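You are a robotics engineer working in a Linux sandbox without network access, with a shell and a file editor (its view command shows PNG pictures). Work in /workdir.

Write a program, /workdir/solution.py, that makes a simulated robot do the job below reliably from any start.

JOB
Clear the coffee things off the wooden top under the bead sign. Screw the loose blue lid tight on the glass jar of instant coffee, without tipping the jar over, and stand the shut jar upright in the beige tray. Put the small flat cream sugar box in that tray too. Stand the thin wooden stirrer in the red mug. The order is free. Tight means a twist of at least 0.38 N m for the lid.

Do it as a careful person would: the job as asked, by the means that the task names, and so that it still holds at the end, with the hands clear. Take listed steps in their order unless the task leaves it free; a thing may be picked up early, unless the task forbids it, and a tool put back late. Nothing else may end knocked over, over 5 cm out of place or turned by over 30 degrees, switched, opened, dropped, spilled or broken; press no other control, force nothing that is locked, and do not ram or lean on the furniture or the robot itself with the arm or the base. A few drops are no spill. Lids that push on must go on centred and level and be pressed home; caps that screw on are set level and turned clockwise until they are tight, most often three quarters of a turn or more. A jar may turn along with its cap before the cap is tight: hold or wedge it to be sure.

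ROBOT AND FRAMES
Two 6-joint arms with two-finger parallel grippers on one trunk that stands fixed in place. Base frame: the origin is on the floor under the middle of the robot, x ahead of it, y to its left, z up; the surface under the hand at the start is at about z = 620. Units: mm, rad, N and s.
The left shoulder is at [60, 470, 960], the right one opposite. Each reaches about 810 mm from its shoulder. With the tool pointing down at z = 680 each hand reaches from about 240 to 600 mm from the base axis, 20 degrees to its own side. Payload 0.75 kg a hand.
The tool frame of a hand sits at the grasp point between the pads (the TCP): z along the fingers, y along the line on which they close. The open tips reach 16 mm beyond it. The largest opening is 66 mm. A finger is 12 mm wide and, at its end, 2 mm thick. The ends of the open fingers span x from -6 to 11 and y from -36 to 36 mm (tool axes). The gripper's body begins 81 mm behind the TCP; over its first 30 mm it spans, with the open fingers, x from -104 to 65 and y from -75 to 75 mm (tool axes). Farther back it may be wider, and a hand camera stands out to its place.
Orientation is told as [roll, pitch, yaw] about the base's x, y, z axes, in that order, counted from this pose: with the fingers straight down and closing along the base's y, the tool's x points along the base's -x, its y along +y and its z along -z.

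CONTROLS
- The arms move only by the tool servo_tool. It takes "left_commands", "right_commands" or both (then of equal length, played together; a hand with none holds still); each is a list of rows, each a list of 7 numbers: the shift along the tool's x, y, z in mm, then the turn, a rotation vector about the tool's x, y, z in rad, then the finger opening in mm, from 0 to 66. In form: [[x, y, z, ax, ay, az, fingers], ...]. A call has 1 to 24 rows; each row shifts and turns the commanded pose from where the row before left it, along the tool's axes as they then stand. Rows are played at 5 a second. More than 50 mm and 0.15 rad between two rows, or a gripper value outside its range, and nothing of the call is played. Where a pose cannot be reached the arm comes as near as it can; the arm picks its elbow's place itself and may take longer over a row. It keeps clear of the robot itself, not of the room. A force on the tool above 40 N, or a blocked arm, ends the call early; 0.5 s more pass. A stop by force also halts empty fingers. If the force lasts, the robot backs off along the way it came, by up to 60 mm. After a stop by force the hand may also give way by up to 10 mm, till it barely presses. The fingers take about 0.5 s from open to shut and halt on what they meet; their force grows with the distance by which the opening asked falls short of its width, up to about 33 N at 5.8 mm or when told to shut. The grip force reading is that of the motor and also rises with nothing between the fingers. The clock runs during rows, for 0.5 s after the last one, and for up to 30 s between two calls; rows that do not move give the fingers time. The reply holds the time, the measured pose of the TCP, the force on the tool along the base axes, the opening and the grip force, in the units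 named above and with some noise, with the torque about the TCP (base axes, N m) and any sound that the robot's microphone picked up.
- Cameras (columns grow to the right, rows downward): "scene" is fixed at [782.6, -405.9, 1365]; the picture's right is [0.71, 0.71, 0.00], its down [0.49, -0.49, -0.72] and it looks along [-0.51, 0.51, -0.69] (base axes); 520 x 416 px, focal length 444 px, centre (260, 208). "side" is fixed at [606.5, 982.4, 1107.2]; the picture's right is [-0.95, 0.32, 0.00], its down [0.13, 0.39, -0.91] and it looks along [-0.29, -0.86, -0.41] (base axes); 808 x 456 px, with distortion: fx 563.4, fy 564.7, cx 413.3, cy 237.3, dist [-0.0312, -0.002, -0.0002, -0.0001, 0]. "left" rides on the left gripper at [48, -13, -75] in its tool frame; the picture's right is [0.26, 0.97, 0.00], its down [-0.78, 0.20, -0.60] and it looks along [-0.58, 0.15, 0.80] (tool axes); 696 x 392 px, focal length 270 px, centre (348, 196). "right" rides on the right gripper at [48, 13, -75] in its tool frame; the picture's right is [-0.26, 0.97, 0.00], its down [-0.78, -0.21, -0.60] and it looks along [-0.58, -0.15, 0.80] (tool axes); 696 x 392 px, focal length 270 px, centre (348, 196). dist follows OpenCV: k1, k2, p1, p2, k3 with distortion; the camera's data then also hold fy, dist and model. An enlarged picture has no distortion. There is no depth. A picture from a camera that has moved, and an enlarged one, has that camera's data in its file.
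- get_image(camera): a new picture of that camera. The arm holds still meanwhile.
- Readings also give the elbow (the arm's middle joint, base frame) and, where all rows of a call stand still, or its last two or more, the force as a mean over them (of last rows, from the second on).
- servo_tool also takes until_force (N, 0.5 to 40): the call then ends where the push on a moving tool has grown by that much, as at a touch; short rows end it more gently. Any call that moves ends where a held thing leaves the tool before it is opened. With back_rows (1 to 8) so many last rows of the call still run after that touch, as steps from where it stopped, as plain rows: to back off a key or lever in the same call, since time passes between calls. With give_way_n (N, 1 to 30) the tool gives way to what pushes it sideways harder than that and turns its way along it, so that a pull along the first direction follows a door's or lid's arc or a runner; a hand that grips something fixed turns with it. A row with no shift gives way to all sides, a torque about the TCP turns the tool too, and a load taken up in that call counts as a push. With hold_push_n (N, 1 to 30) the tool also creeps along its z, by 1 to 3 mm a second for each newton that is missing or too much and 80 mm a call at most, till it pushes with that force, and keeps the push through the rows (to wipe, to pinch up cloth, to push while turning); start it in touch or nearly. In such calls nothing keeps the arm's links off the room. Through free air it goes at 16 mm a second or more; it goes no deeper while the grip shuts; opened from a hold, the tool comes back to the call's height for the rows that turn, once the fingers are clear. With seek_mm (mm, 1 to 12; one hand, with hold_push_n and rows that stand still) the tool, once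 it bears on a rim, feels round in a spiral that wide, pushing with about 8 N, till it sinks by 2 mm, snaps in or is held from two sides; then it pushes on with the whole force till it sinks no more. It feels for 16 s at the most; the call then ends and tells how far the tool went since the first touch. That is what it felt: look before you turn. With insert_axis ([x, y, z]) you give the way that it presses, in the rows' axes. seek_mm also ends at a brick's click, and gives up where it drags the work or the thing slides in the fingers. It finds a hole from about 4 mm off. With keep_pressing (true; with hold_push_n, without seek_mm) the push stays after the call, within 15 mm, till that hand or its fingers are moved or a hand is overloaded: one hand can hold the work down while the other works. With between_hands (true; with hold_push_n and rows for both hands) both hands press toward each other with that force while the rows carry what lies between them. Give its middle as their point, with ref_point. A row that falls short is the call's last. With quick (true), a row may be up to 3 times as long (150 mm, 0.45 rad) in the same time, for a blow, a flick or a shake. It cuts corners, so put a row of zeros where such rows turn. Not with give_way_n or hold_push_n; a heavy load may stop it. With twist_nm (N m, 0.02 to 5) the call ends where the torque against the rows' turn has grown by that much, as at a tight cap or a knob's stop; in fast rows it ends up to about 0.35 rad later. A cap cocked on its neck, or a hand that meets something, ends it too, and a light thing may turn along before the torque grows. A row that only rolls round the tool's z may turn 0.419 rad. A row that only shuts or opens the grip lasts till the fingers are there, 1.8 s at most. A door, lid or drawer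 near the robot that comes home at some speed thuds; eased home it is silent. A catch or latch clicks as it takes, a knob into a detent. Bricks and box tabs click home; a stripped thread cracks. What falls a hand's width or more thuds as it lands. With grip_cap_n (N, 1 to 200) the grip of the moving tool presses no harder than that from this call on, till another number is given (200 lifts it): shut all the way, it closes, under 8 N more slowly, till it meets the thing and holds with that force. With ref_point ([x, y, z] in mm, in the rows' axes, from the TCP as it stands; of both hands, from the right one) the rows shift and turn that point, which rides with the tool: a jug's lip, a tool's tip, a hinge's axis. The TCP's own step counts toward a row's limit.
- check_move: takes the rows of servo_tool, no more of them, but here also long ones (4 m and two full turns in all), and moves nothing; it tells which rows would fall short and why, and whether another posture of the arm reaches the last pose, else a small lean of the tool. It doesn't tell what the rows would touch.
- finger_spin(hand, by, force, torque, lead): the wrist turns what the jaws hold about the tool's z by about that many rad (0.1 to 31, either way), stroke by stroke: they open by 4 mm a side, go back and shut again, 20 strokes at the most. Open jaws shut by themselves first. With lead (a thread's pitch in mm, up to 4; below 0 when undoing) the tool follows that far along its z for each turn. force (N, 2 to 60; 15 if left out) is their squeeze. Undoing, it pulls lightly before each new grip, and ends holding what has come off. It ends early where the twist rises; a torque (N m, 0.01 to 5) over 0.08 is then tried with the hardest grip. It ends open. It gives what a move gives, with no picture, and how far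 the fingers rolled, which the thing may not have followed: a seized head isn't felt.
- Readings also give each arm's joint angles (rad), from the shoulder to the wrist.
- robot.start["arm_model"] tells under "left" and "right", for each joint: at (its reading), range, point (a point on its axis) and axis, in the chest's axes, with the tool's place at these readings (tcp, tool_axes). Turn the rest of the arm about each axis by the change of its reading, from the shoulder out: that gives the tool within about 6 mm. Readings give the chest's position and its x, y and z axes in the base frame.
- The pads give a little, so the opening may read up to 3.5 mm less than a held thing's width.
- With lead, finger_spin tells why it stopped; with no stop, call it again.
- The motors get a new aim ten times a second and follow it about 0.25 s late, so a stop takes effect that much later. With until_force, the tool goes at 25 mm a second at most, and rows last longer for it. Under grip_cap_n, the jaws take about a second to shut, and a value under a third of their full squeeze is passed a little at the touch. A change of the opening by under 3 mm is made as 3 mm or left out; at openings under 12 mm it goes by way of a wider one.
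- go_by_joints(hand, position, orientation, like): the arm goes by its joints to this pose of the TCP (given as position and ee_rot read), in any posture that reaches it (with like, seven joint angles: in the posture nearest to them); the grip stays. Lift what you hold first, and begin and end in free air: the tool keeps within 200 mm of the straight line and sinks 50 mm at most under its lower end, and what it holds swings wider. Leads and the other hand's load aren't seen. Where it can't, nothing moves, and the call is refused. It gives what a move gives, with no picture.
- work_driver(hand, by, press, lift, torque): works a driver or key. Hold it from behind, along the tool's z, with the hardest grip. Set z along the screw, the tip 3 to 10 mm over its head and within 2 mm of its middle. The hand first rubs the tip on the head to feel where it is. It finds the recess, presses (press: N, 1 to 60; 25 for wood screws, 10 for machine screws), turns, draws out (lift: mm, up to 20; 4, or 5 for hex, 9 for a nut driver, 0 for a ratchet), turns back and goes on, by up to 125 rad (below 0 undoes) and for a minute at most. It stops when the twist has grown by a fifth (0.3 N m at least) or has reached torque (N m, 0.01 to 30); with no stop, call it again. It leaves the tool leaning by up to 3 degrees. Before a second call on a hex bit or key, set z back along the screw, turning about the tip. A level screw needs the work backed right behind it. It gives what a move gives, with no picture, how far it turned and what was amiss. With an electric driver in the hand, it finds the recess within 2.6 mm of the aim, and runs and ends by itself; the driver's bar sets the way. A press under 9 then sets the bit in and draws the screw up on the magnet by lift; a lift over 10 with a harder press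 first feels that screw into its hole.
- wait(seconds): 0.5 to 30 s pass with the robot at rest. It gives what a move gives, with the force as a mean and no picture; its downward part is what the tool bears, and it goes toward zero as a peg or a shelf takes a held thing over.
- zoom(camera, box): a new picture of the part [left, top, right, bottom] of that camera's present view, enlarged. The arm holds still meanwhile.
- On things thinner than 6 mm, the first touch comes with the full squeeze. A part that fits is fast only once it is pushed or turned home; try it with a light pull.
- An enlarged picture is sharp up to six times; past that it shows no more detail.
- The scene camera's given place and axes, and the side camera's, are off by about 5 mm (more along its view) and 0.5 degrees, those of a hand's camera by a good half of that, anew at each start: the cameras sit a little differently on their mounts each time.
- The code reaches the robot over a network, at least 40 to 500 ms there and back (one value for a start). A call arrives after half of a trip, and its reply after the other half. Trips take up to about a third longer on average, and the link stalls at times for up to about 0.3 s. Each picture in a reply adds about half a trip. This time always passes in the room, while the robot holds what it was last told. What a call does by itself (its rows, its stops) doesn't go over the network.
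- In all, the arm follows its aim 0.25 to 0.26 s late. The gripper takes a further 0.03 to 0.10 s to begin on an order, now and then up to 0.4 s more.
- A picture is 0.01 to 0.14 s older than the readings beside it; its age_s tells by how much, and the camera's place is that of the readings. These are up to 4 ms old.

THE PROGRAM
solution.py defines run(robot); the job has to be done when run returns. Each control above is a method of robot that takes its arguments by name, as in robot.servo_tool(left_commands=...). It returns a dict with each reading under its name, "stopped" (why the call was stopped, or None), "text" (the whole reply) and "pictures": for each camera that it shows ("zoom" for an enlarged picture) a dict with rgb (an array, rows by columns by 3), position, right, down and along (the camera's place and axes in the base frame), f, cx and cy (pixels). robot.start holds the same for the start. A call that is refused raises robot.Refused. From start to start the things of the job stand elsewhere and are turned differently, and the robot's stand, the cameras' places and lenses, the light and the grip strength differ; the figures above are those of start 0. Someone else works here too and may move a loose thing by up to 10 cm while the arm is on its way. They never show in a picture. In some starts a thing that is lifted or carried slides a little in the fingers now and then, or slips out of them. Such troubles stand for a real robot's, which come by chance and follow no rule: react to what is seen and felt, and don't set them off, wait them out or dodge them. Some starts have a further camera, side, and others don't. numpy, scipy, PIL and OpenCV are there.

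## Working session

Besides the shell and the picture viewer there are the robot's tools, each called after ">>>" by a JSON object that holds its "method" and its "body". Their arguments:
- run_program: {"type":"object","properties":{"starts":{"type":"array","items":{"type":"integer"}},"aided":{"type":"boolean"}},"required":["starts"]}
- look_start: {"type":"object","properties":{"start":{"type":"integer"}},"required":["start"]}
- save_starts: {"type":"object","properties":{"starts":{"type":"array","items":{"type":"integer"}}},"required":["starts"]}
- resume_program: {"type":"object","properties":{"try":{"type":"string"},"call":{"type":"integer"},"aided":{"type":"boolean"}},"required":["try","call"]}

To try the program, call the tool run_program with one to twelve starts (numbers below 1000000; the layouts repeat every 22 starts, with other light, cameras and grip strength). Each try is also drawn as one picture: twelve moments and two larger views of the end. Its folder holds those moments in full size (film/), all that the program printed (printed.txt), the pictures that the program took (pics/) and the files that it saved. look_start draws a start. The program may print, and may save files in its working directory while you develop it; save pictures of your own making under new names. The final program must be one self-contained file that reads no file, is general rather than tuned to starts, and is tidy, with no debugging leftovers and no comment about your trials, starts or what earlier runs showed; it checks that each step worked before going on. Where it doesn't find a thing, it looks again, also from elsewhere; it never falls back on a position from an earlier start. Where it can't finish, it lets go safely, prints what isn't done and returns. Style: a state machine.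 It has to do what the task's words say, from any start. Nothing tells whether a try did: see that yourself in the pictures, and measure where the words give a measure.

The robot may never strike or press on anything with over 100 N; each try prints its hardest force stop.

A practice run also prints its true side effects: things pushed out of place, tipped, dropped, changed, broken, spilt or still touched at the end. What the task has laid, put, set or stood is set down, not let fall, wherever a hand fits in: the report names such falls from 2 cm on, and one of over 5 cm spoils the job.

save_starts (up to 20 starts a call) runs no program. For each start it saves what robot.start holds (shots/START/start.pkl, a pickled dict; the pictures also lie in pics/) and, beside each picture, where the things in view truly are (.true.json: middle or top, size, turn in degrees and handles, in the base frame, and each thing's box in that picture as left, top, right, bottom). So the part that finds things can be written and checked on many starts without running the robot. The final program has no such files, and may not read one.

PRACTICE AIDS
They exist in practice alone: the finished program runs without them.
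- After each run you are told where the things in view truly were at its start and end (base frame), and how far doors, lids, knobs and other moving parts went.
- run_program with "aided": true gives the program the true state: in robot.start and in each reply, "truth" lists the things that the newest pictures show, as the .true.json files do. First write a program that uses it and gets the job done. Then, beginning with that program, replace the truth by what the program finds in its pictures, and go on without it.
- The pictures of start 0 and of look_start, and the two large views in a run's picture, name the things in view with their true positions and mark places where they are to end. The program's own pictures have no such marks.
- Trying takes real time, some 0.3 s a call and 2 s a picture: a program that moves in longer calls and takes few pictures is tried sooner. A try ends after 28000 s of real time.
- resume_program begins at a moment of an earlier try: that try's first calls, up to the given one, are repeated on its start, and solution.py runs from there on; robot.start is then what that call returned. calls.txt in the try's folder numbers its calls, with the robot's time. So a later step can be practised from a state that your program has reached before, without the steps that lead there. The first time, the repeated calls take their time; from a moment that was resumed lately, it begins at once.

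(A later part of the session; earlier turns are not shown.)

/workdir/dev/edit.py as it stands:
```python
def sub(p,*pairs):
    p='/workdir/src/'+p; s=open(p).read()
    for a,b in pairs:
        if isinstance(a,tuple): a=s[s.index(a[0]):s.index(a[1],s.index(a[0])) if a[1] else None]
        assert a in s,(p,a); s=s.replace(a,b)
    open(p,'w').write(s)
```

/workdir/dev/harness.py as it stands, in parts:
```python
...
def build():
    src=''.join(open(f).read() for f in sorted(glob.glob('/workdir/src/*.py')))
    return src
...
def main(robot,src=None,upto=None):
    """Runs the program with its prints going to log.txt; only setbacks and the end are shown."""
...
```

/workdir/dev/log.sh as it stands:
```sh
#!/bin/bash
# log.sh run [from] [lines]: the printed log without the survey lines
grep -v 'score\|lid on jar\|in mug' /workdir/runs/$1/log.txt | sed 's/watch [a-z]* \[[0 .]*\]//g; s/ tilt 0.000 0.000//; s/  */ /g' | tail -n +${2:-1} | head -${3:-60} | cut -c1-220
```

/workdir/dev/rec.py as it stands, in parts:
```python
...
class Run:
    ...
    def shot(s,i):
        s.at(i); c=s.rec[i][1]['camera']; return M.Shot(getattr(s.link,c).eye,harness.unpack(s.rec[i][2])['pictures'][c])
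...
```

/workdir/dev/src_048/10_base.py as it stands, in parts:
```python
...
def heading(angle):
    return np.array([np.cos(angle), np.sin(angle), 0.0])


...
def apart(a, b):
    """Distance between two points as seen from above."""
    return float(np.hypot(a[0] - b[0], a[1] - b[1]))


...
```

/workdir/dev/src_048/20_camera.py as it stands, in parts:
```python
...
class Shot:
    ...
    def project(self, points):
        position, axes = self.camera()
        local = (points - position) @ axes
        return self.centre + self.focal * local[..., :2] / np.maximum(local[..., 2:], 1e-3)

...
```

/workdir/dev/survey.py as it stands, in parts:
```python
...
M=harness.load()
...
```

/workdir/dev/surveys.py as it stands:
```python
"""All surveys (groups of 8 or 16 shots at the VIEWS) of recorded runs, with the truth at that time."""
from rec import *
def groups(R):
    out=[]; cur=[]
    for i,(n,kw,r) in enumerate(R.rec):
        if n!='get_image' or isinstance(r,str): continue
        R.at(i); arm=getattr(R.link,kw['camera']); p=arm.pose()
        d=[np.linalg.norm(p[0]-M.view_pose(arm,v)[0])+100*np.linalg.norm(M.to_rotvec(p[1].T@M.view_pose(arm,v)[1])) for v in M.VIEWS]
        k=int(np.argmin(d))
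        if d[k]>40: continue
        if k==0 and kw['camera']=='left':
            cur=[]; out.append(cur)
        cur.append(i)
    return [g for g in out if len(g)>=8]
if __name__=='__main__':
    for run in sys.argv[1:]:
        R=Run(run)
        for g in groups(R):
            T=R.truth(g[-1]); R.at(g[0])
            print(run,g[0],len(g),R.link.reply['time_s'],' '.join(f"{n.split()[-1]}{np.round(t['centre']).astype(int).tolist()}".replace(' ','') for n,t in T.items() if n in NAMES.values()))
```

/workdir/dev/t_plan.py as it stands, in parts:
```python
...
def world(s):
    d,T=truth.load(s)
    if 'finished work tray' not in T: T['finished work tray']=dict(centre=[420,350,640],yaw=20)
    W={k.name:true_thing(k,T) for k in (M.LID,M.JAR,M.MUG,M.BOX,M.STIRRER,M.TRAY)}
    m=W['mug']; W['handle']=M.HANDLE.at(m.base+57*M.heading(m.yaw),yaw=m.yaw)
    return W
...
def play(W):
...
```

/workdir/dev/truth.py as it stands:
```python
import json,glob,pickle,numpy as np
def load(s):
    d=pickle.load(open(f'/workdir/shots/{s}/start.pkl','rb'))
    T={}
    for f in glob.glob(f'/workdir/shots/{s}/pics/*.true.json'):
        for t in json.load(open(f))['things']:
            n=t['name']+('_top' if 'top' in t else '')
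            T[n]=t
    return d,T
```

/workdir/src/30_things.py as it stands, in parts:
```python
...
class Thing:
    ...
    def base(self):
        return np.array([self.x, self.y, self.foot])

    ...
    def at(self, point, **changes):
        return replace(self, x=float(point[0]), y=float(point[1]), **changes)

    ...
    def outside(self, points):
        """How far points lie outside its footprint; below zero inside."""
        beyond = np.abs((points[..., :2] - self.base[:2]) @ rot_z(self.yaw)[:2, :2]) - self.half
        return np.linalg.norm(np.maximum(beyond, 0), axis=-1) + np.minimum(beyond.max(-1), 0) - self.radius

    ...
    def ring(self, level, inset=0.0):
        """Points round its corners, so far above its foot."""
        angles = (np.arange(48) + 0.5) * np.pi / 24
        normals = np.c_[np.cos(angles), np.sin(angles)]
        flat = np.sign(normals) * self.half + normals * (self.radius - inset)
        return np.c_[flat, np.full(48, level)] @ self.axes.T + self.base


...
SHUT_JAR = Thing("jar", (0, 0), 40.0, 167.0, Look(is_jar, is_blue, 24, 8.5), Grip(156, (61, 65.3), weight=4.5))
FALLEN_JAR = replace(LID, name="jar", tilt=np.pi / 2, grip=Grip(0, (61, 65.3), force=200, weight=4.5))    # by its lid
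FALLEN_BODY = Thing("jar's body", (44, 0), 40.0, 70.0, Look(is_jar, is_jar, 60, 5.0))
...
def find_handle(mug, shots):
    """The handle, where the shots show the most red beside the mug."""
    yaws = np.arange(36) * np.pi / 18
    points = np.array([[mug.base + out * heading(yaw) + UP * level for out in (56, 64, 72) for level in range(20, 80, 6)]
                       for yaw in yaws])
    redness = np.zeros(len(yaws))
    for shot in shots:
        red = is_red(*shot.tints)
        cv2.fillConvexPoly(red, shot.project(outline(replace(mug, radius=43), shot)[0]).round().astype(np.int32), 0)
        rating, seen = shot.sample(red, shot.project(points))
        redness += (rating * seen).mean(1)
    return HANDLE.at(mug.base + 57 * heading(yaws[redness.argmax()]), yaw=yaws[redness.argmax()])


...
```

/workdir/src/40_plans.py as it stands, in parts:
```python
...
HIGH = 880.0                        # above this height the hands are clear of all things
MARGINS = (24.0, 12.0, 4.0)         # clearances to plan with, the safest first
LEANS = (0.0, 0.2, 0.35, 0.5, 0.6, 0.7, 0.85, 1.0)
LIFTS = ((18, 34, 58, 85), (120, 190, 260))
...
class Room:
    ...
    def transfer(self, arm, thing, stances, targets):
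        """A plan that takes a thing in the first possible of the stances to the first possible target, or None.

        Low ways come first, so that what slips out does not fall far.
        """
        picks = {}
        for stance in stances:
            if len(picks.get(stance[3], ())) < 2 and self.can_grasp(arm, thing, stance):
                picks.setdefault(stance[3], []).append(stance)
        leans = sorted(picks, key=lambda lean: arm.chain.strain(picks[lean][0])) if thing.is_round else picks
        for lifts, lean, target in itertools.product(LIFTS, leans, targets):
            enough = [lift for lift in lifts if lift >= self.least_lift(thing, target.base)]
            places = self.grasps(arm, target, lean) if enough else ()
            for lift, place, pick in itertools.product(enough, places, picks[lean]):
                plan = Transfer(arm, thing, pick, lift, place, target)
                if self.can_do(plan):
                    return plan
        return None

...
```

>>> {"method": "resume_program", "body": {"try": "048_start14", "call": 393, "aided": true}}

```text
start 14: the program ran to its end; ended at 718 s after 89 calls; force stops 0; side effects: none; picture: runs/049_start14/film.png
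truly, at the start (base frame, mm): coffee jar middle [309.0, 63.0, 701.0], turned 91.0 degrees; wooden stirrer middle [318.0, -144.0, 622.0], turned -36.0 degrees; staff mug0 top [453.0, -70.0, 626.0], turned -3.0 degrees; finished work tray top [328.0, 333.0, 622.0], turned 79.0 degrees; sugar box middle [547.0, 150.0, 626.0], turned 57.0 degrees; lid middle [310.0, -40.0, 633.0], turned -90.0 degrees; mug middle [472.0, -71.0, 668.0], turned -3.0 degrees; round bead middle [787.0, 425.0, 860.0], turned -122.0 degrees; button middle [786.0, 361.0, 853.0], turned 131.0 degrees; button middle [786.0, 327.0, 853.0], turned -105.0 degrees; round bead middle [787.0, 458.0, 860.0], turned 114.0 degrees; star charm middle [785.0, 265.0, 853.0], turned 148.0 degrees; round bead middle [820.0, 424.0, 860.0], turned 145.0 degrees; round bead middle [786.0, 361.0, 787.0], turned 63.0 degrees; button middle [819.0, 362.0, 853.0], turned -74.0 degrees; star charm middle [787.0, 229.0, 853.0], turned -88.0 degrees
truly, at the end (base frame, mm): coffee jar middle [363.0, 327.0, 705.0], turned -145.0 degrees; wooden stirrer middle [318.0, -144.0, 622.0], turned -36.0 degrees; staff mug0 top [453.0, -70.0, 626.0], turned -3.0 degrees; sugar box middle [261.0, 257.0, 630.0], turned 72.0 degrees; lid middle [363.0, 327.0, 778.0], turned -127.0 degrees; mug middle [472.0, -71.0, 668.0], turned -3.0 degrees; finished work tray middle [335.0, 332.0, 640.0], turned 80.0 degrees; top plan chest drawer middle [509.0, 80.0, 532.0], slid to 0.0 (shut 0.0, open 613.0); top third small parts cabinet drawer middle [833.0, 247.0, 868.0], slid to 0.0 (shut 0.0, open 125.0); top right small parts cabinet drawer middle [833.0, 150.0, 868.0], slid to 0.0 (shut 0.0, open 125.0); second top second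 small parts cabinet drawer middle [833.0, -86.0, 868.0], slid to 0.0 (shut 0.0, open 125.0); second top third small parts cabinet drawer middle [833.0, -183.0, 868.0], slid to 0.0 (shut 0.0, open 125.0); second third small parts cabinet drawer middle [833.0, 247.0, 795.0], slid to 0.0 (shut 0.0, open 125.0)
truly, parts that move: capsule machine crank turns from 0 (shut) to 1110 (open) degrees: 0 at the start, 0 to 0 on the way, 0 at the end; second top right small parts cabinet drawer slides from 0 (shut) to 125 (open) mm: 0 at the start, 0 to 0 on the way, 0 at the end; top plan chest drawer slides from 0 (shut) to 613 (open) mm: 0 at the start, 0 to 0 on the way, 0 at the end; second plan chest drawer slides from 0 (shut) to 613 (open) mm: -0 at the start, -0 to -0 on the way, -0 at the end; top third small parts cabinet drawer slides from 0 (shut) to 125 (open) mm: 0 at the start, 0 to 0 on the way, 0 at the end; top right small parts cabinet drawer slides from 0 (shut) to 125 (open) mm: 0 at the start, 0 to 0 on the way, 0 at the end; top second small parts cabinet drawer slides from 0 (shut) to 125 (open) mm: 0 at the start, 0 to 0 on the way, 0 at the end; second third small parts cabinet drawer slides from 0 (shut) to 125 (open) mm: 0 at the start, 0 to 0 on the way, 0 at the end
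end stance [394.1 208.9 898.8  -0.4   1.3] w 66.0 jar [363.0, 327.0, 705.0] 0 lid [363.0, 327.0, 778.0] tray [335.0, 332.0, 640.0] [-3.9  2.9  2. ]
```

```bash
cd /workdir/dev; ./log.sh 049_start14 1 40
```

```text
 fallen quality 0.67 [396.2 371.1 662.6] 81 body [388.8 319.1 624. ]
STEP 635.5 jar_upright 24.0 Transfer [398.16 383.92 662.63 0. -1.48] left jar 177.37037037037044 [359.99 344.72 780. 0. 0. ]
start stance [298.3 399.8 954.4 0.4 -1. ] w 66.0 jar [389.0, 309.0, 663.0] 90 lid [403.0, 379.0, 662.0] tray [334.0, 332.0, 640.0] [10.4 0.3 1. ]
 look jar q 1.00 d [-0.4 -1.6 0. ] yaw -0.021
 look jar q 1.00 d [0. 0.3 0. ] yaw -0.005
 at grasp [ 0.44 -0.55 -0.31 -0. -0. ] [-8.6 3.5 8.2]
 width 64.5 33.0
taken stance [398.6 381.6 661.8 -0. -1.5] w 64.5 jar [389.0, 308.0, 663.0] 90 lid [403.0, 379.0, 662.0] tray [335.0, 332.0, 640.0] [-7.6 1.9 8.1]
40 stance [396.4 383. 699.2 -0. -1.5] w 64.5 jar [387.0, 312.0, 681.0] 76 lid [401.0, 380.0, 699.0] tray [335.0, 332.0, 640.0] [ 10.1 -2.4 -17. ]
80 stance [394.7 384.2 740.3 -0. -1.5] w 64.5 jar [387.0, 323.0, 699.0] 57 lid [400.0, 382.0, 739.0] tray [335.0, 332.0, 640.0] [ 11.6 -2.5 -16.4]
120 stance [396.1 383.3 780.4 -0. -1.5] w 64.5 jar [393.0, 359.0, 710.0] 19 lid [401.0, 382.0, 778.0] tray [335.0, 332.0, 640.0] [ 0. -0.2 -15.9]
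150 stance [396.8 381.8 811.4 -0. -1.5] w 64.2 jar [394.0, 365.0, 739.0] 14 lid [402.0, 380.0, 809.0] tray [335.0, 332.0, 640.0] [ 0.9 0.5 -15.8]
178 stance [397.9 381.6 840.1 -0. -1.5] w 64.2 jar [395.0, 365.0, 768.0] 14 lid [403.0, 380.0, 837.0] tray [335.0, 332.0, 640.0] [ 1.3 -0.4 -15.9]
f22 stance [398.8 381. 841.6 0. -1.5] w 64.2 jar [397.0, 370.0, 768.0] 10 lid [404.0, 379.0, 839.0] tray [335.0, 332.0, 640.0] [ 0.8 -0.7 -14.3]
f15 stance [399.3 381.3 842.7 -0. -1.5] w 64.2 jar [397.0, 371.0, 769.0] 9 lid [404.0, 380.0, 840.0] tray [335.0, 332.0, 640.0] [ 10.2 -2.2 -11.7]
f11 stance [399.4 381.3 843.4 -0. -1.5] w 64.5 jar [398.0, 375.0, 769.0] 7 lid [404.0, 380.0, 840.0] tray [335.0, 332.0, 640.0] [ 1.4 -0.3 -12.9]
f8 stance [399.9 381.2 844.2 -0. -1.5] w 64.5 jar [398.0, 375.0, 770.0] 7 lid [405.0, 380.0, 841.0] tray [335.0, 332.0, 640.0] [ 2. -0.1 -12. ]
f6 stance [400.4 380.9 845. 0. -1.5] w 64.5 jar [399.0, 376.0, 770.0] 6 lid [405.0, 379.0, 842.0] tray [335.0, 332.0, 640.0] [ 2.4 0. -11.3]
full stance [400.8 380.8 845.2 0. -1.5] w 63.9 jar [399.0, 376.0, 770.0] 6 lid [406.0, 379.0, 842.0] tray [335.0, 332.0, 640.0] [ 5.5 -1.8 -10.1]
 set down [ 1.04 -0.92 2.08 0.01 0. ] [ 0.3 1.3 13.1]
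down stance [361. 343.8 782.1 0. 0. ] w 63.9 jar [363.0, 334.0, 708.0] 5 lid [363.0, 341.0, 779.0] tray [335.0, 332.0, 640.0] [ 0.3 1.3 13.1]
end stance [394.1 208.9 898.8 -0.4 1.3] w 66.0 jar [363.0, 327.0, 705.0] 0 lid [363.0, 327.0, 778.0] tray [335.0, 332.0, 640.0] [-3.9 2.9 2. ]
```

```bash
cd /workdir/dev; python3 - <<'E'
from edit import sub
sub('30_things.py',("force=200, weight=4.5))    # by its lid","force=14, weight=4.5))     # by its lid"))
E
cat > ../solution.py <<'E'
import sys; sys.path.insert(0,'/workdir/dev')
import harness
def run(robot):
    harness.main(robot)
E
cat t_plan.py; time python3 t_plan.py 2>&1 | cut -c1-230 | tail -24
```

```text
from survey import *
import truth, types, sys
from test_find import true_thing
link=M.Link(harness.Robot(None,'039_start0'))
def world(s):
    d,T=truth.load(s)
    if 'finished work tray' not in T: T['finished work tray']=dict(centre=[420,350,640],yaw=20)
    W={k.name:true_thing(k,T) for k in (M.LID,M.JAR,M.MUG,M.BOX,M.STIRRER,M.TRAY)}
    m=W['mug']; W['handle']=M.HANDLE.at(m.base+57*M.heading(m.yaw),yaw=m.yaw)
    return W
def show(p): return f'{p.arm.side[0]} {p.thing.name[:3]} l{p.pick[3]:.1f} h{p.lift:.0f}'
def play(W):
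    J=M.Job.__new__(M.Job); J.things=W; J.tight=False; J.set_down={"jar","sugar box","stirrer"}; out=[]
    for i in range(12):
        for step,m in J.choices():
            p=step(M.Planner(link,W,m))
            if p: break
        else: break
        if isinstance(p,M.Transfer): out.append(f'{m:.0f} '+show(p)); W[p.thing.name]=p.target
        elif isinstance(p,M.Capping): out.append(f'{m:.0f} cap'); W.pop('lid'); W['jar']=M.SHUT_JAR.at(W['jar'].base)
        else: J.tight=True
    return out,J.undone()
if __name__=='__main__':
  for s in (map(int,sys.argv[1:]) if sys.argv[1:] else range(22)):
    t=time.time(); out,undone=play(world(s))
    print(s,' | '.join(out),undone or '','%.0fs'%(time.time()-t),flush=True)
0 24 l sug l0.5 h85 | 4 l jar l0.0 h18 | 4 cap | 24 l jar l0.0 h58 | 12 r sti l0.0 h300  4s
1 24 l jar l0.0 h18 | 24 l lid l0.2 h190 | 24 cap | 24 l jar l0.0 h58 | 12 l sug l0.5 h58 | 24 r sti l-0.3 h300  3s
2 24 l sug l0.3 h85 | 24 l jar l0.0 h18 | 24 r lid l0.0 h18 | 24 cap | 24 l jar l0.0 h58 | 24 r sti l-0.3 h300  3s
3 24 l sug l0.2 h85 | 24 l jar l0.0 h18 | 24 l lid l0.2 h190 | 24 cap | 24 l jar l0.0 h58 | 24 r sti l-0.3 h300  3s
4 24 l jar l0.2 h18 | 24 r lid l0.0 h18 | 24 cap | 24 l jar l0.2 h58 | 24 r sug l0.5 h18 | 12 l sug l0.0 h58 | 24 r sti l-0.3 h300  3s
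5 24 l sug l0.5 h85 | 24 l jar l0.0 h18 | 24 l lid l0.2 h190 | 24 cap | 24 l jar l0.0 h58 | 4 r sti l0.0 h300  1s
6 24 l sug l0.2 h85 | 24 l jar l0.0 h18 | 24 l lid l0.2 h190 | 24 cap | 24 l jar l0.0 h58 | 12 r sti l-0.1 h300  3s
7 12 l sug l0.3 h58 | 24 l jar l0.0 h18 | 24 r lid l0.5 h58 | 24 cap | 24 l jar l0.0 h58 | 24 r sti l-0.3 h300  1s
8 24 l sug l0.6 h85 | 24 l jar l0.0 h18 | 24 r lid l0.0 h18 | 24 cap | 12 l jar l0.0 h58 | 24 r sti l-0.3 h300  1s
9 24 l jar l0.2 h18 | 24 l lid l0.2 h190 | 24 cap | 24 l jar l0.0 h58 | 12 l sug l0.5 h58 | 24 r sti l-0.3 h300  2s
10 12 r jar l0.5 h18 | 12 r lid l0.0 h18 | 12 cap | 24 l jar l0.0 h58 | 24 r sug l0.5 h18 | 12 l sug l0.0 h58 | 24 r sti l-0.3 h300  2s
11 12 r jar l0.5 h18 | 12 r lid l0.0 h18 | 12 cap | 24 l jar l0.0 h58 | 24 r sug l0.6 h85 | 12 l sug l0.0 h58 | 24 r sti l-0.1 h300  4s
12 24 l sug l0.3 h190 | 24 l jar l0.0 h18 | 24 cap | 24 l jar l0.0 h58 | 12 r sti l0.2 h300  3s
13 24 l sug l0.5 h85 | 24 l jar l0.0 h58 | 24 l lid l0.2 h190 | 24 cap | 24 l jar l0.0 h58 | 24 r sti l-0.3 h300  2s
14 24 l sug l0.3 h85 | 24 l jar l0.0 h18 | 24 l lid l0.2 h190 | 24 cap | 24 l jar l0.0 h58 | 24 r sti l-0.3 h300  1s
15 24 l sug l0.6 h85 | 24 l jar l0.0 h58 | 24 r lid l0.6 h18 | 24 cap | 24 l jar l0.0 h58 | 12 r sti l-0.3 h300  1s
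16 24 l sug l0.3 h85 | 24 l jar l0.0 h18 | 24 l lid l0.2 h190 | 24 cap | 24 l jar l0.0 h58 | 24 r sti l-0.3 h300  1s
17 12 l jar l0.2 h18 | 12 r lid l0.0 h18 | 12 cap | 24 l jar l0.0 h58 | 12 l sug l0.3 h58 | 24 r sti l-0.3 h300  7s
18 24 l sug l0.3 h85 | 24 l jar l0.0 h18 | 24 cap | 24 l jar l0.0 h58 | 24 r sti l-0.1 h300  2s
19 24 l sug l0.3 h85 | 24 l jar l0.0 h18 | 24 r lid l0.5 h58 | 24 cap | 24 l jar l0.0 h58 | 24 r sti l-0.1 h300  1s
20 24 l sug l0.0 h85 | 24 l jar l0.0 h18 | 24 l lid l0.2 h190 | 24 cap | 24 l jar l0.0 h58 | 24 r sti l-0.3 h300  4s
21 24 l jar l0.5 h18 | 24 r lid l0.0 h18 | 24 cap | 24 l jar l0.0 h58 | 12 r sug l0.2 h18 | 12 l sug l0.0 h58 | 24 r sti l-0.3 h300  4s
real	0m55.785s
user	0m55.492s
sys	0m0.154s
```

```bash
cd /workdir/dev; python3 - <<'E'
from edit import sub
sub('40_plans.py',("itertools.product(LIFTS, leans, targets)","itertools.product(LIFTS[:1] if self.margin == MARGINS[0] else LIFTS, leans, targets)"))
E
time python3 t_plan.py 2>&1 | cut -c1-230 | sed 's/ | 24 r sti.*h300//' | tail -24
```

```text
0 24 l sug l0.5 h85 | 4 l jar l0.0 h18 | 4 cap | 24 l jar l0.0 h58 | 12 r sti l0.0 h300  4s
1 24 l jar l0.0 h18 | 24 r lid l0.0 h18 | 24 cap | 24 l jar l0.0 h58 | 12 l sug l0.5 h58  3s
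2 24 l sug l0.3 h85 | 24 l jar l0.0 h18 | 24 r lid l0.0 h18 | 24 cap | 24 l jar l0.0 h58  2s
3 24 l sug l0.2 h85 | 24 l jar l0.0 h18 | 24 r lid l0.0 h18 | 24 cap | 24 l jar l0.0 h58  2s
4 24 l jar l0.2 h18 | 24 r lid l0.0 h18 | 24 cap | 24 l jar l0.2 h58 | 24 r sug l0.5 h18 | 12 l sug l0.0 h58  3s
5 24 l sug l0.5 h85 | 24 l jar l0.0 h18 | 24 r lid l0.0 h18 | 24 cap | 24 l jar l0.0 h58 | 4 r sti l0.0 h300  2s
6 24 l sug l0.2 h85 | 24 l jar l0.0 h18 | 24 r lid l0.0 h18 | 24 cap | 24 l jar l0.0 h58 | 12 r sti l-0.1 h300  3s
7 12 l sug l0.3 h58 | 24 l jar l0.0 h18 | 24 r lid l0.5 h58 | 24 cap | 24 l jar l0.0 h58  1s
8 24 l sug l0.6 h85 | 24 l jar l0.0 h18 | 24 r lid l0.0 h18 | 24 cap | 12 l jar l0.0 h58  1s
9 24 l jar l0.2 h18 | 24 r lid l0.0 h18 | 24 cap | 24 l jar l0.0 h58 | 12 l sug l0.5 h58  2s
10 12 r jar l0.5 h18 | 12 r lid l0.0 h18 | 12 cap | 24 l jar l0.0 h58 | 24 r sug l0.5 h18 | 12 l sug l0.0 h58  2s
11 12 r jar l0.5 h18 | 12 r lid l0.0 h18 | 12 cap | 24 l jar l0.0 h58 | 24 r sug l0.6 h85 | 12 l sug l0.0 h58  3s
12 12 l sug l0.2 h190 | 24 l jar l0.0 h18 | 24 cap | 24 l jar l0.0 h58 | 12 r sti l0.2 h300  3s
13 24 l sug l0.5 h85 | 24 l jar l0.0 h58 | 24 r lid l0.0 h18 | 24 cap | 24 l jar l0.0 h58  2s
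14 24 l sug l0.3 h85 | 24 l jar l0.0 h18 | 24 r lid l0.0 h18 | 24 cap | 24 l jar l0.0 h58  2s
15 24 l sug l0.6 h85 | 24 l jar l0.0 h58 | 24 r lid l0.6 h18 | 24 cap | 24 l jar l0.0 h58 | 12 r sti l-0.3 h300  1s
16 24 l sug l0.3 h85 | 24 l jar l0.0 h18 | 24 r lid l0.0 h18 | 24 cap | 24 l jar l0.0 h58  2s
17 12 l jar l0.2 h18 | 12 r lid l0.0 h18 | 12 cap | 24 l jar l0.0 h58 | 12 l sug l0.3 h58  5s
18 24 l sug l0.3 h85 | 24 l jar l0.0 h18 | 24 cap | 24 l jar l0.0 h58  1s
19 24 l sug l0.3 h85 | 24 l jar l0.0 h18 | 24 r lid l0.5 h58 | 24 cap | 24 l jar l0.0 h58  1s
20 24 l sug l0.0 h85 | 24 l jar l0.0 h18 | 24 r lid l0.0 h18 | 24 cap | 24 l jar l0.0 h58  4s
21 24 l jar l0.5 h18 | 24 r lid l0.0 h18 | 24 cap | 24 l jar l0.0 h58 | 12 r sug l0.2 h18 | 12 l sug l0.0 h58  3s
real	0m51.813s
user	0m51.760s
sys	0m0.075s
```

```bash
cd /workdir/dev; python3 - <<'E'
from edit import sub
sub('40_plans.py',("LIFTS[:1] if self.margin == MARGINS[0] else LIFTS","LIFTS if self.margin < MARGINS[1] else LIFTS[:1]"),
("MARGINS = (24.0, 12.0, 4.0)         # clearances to plan with, the safest first","MARGINS = (24.0, 12.0, 10.0, 4.0)   # clearances to plan with, the safest first; the last two allow high lifts"))
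E
cat > t_mover.py <<'E'
"""t_mover.py NAME N: plans on the true layouts with one thing displaced by 60..100 mm"""
from t_plan import *
name,N=sys.argv[1],int(sys.argv[2]); rng=np.random.default_rng(int(sys.argv[3]) if sys.argv[3:] else 0); bad=n=0; t0=time.time()
for s in range(22):
    for k in range(N):
        W=world(s); t=W[name]
        while True:
            u=t.at(t.base+rng.uniform(60,100)*M.heading(rng.uniform(0,7)))
            if u.x-u.size*.6>225 and u.y>-440 and all(o.outside(u.ring(0)).min()>8 and u.outside(o.ring(0)).min()>8 for o in W.values() if o.name!=name and not(name=='mug' and o.name=='handle')): break
        W[name]=u
        if name=='mug': W['handle']=W['handle'].at(W['handle'].base+u.base-t.base)
        out,undone=play(W); n+=1
        if undone: bad+=1; print(s,name,u.base[:2].round(),'yaw %.0f'%np.degrees(u.yaw),'L%.0f R%.0f'%(M.apart(u.base,(60,470)),M.apart(u.base,(60,-470))),[x.split()[2] for x in undone],flush=True)
print(name,bad,'of',n,'%.0fs'%(time.time()-t0))
E
(timeout 570 python3 t_mover.py 'sugar box' 3 > m0.txt 2>&1 & timeout 570 python3 t_mover.py 'stirrer' 3 > m1.txt 2>&1; wait); cat m0.txt m1.txt
```

```text
0 sugar box [680. 196.] yaw 56 L678 R910 ['sugar']
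0 sugar box [711. 199.] yaw 56 L705 R933 ['sugar']
1 sugar box [537.  13.] yaw 183 L660 R679 ['sugar']
5 sugar box [585.  56.] yaw -63 L669 R744 ['sugar']
7 sugar box [616.  92.] yaw 200 L672 R791 ['sugar']
7 sugar box [646. 158.] yaw 200 L664 R859 ['sugar']
8 sugar box [665. 126.] yaw 95 L696 R850 ['sugar']
8 sugar box [671. 202.] yaw 95 L667 R908 ['sugar']
10 sugar box [596. -67.] yaw -17 L759 R671 ['sugar']
10 sugar box [ 624. -100.] yaw -17 L802 R675 ['sugar']
10 sugar box [613. -87.] yaw -17 L784 R672 ['sugar']
11 sugar box [ 659. -120.] yaw 147 L840 R694 ['sugar']
13 sugar box [590.  62.] yaw 251 L668 R751 ['sugar']
13 sugar box [651. 168.] yaw 251 L663 R869 ['sugar']
13 sugar box [624. 108.] yaw 251 L670 R807 ['sugar']
14 sugar box [630. 102.] yaw 147 L678 R807 ['sugar']
15 sugar box [685. 178.] yaw 202 L690 R900 ['sugar']
15 sugar box [670. 179.] yaw 202 L675 R890 ['sugar']
21 sugar box [527. -49.] yaw 247 L698 R628 ['sugar']
21 sugar box [538. -18.] yaw 247 L683 R658 ['sugar']
sugar box 20 of 66 219s
5 stirrer [ 340. -304.] yaw -175 L823 R326 ['stirrer']
11 stirrer [ 459. -251.] yaw 23 L824 R455 ['stirrer']
stirrer 2 of 66 164s
```

```bash
cd /workdir/dev; (timeout 570 python3 t_mover.py 'lid' 3 > m2.txt 2>&1 & timeout 570 python3 t_mover.py 'jar' 3 > m3.txt 2>&1; wait); cat m2.txt m3.txt
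```

```text
0 lid [371.  67.] yaw -90 L509 R621 ['lid', 'jar']
0 lid [389.  81.] yaw -90 L509 R642 ['lid', 'jar']
lid 2 of 66 211s
jar 0 of 66 163s
```

```bash
cd /workdir/dev; cat > build.py <<'E'
"""Writes the self-contained solution.py (build.py) or the recording wrapper (build.py dev)."""
import sys, harness, re
if sys.argv[1:]: src="import sys; sys.path.insert(0,'/workdir/dev')\nimport harness\ndef run(robot):\n    harness.main(robot)\n"
else:
    src=''.join(l for l in harness.build().splitlines(True) if not l.rstrip().endswith('# DEV'))
    compile(src,'solution.py','exec')
    for i,l in enumerate(src.splitlines(),1):
        if len(l)>120: print('long',i,l)
open('/workdir/solution.py','w').write(src); print(len(src.splitlines()),'lines')
E
python3 build.py
```

```text
long 743             pixels = shot.project(points + trials[:, None, :3] + trials[:, None, 3:] * np.cross(UP, points - thing.base))
long 793     points = np.array([[mug.base + out * heading(yaw) + UP * level for out in (56, 64, 72) for level in range(20, 80, 6)]
long 813     ends = (FALLEN_JAR.at(body.base + 58 * heading(yaw), foot=TABLE + 52, yaw=yaw) for yaw in body.yaw + np.r_[0, np.pi])
long 830     streaks = [np.percentile(yellow[seen], 97) - np.median(yellow[seen]) for yellow, seen in samples if seen.mean() > 0.7]
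1528 lines
```

```bash
cd /workdir/dev; python3 - <<'E'
from edit import sub
sub('30_things.py',
("            pixels = shot.project(points + trials[:, None, :3] + trials[:, None, 3:] * np.cross(UP, points - thing.base))\n",
"            moves = trials[:, None, :3] + trials[:, None, 3:] * np.cross(UP, points - thing.base)\n            pixels = shot.project(points + moves)\n"),
(("    points = np.array([[mug.base + out * heading(yaw)","    redness = np.zeros"),"""    offsets = list(itertools.product((56, 64, 72), range(20, 80, 6)))
    points = np.array([[mug.base + out * heading(yaw) + UP * level for out, level in offsets] for yaw in yaws])
"""),
("    ends = (FALLEN_JAR.at(body.base + 58 * heading(yaw), foot=TABLE + 52, yaw=yaw) for yaw in body.yaw + np.r_[0, np.pi])\n",
"    ends = (FALLEN_JAR.at(body.base + 58 * heading(yaw), foot=TABLE + 52, yaw=yaw)\n            for yaw in (body.yaw, body.yaw + np.pi))\n"),
("    streaks = [np.percentile(yellow[seen], 97) - np.median(yellow[seen]) for yellow, seen in samples if seen.mean() > 0.7]\n",
"    streaks = [np.percentile(yellow[seen], 97) - np.median(yellow[seen])\n               for yellow, seen in samples if seen.mean() > 0.7]\n"))
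E
python3 build.py; python3 t_margin.py 0 4 '048_start1[24]' '048_start2' | head -3; python3 -m pyflakes ../solution.py 2>&1 | head
```

```text
1531 lines
0 bad of 6 {} 
tray 6 min [0.83 0.86] p10 [0.84 0.87] false 
mug 6 min [0.39 0.77] p10 [0.39 0.78] false 
python3.13: No module named pyflakes
```

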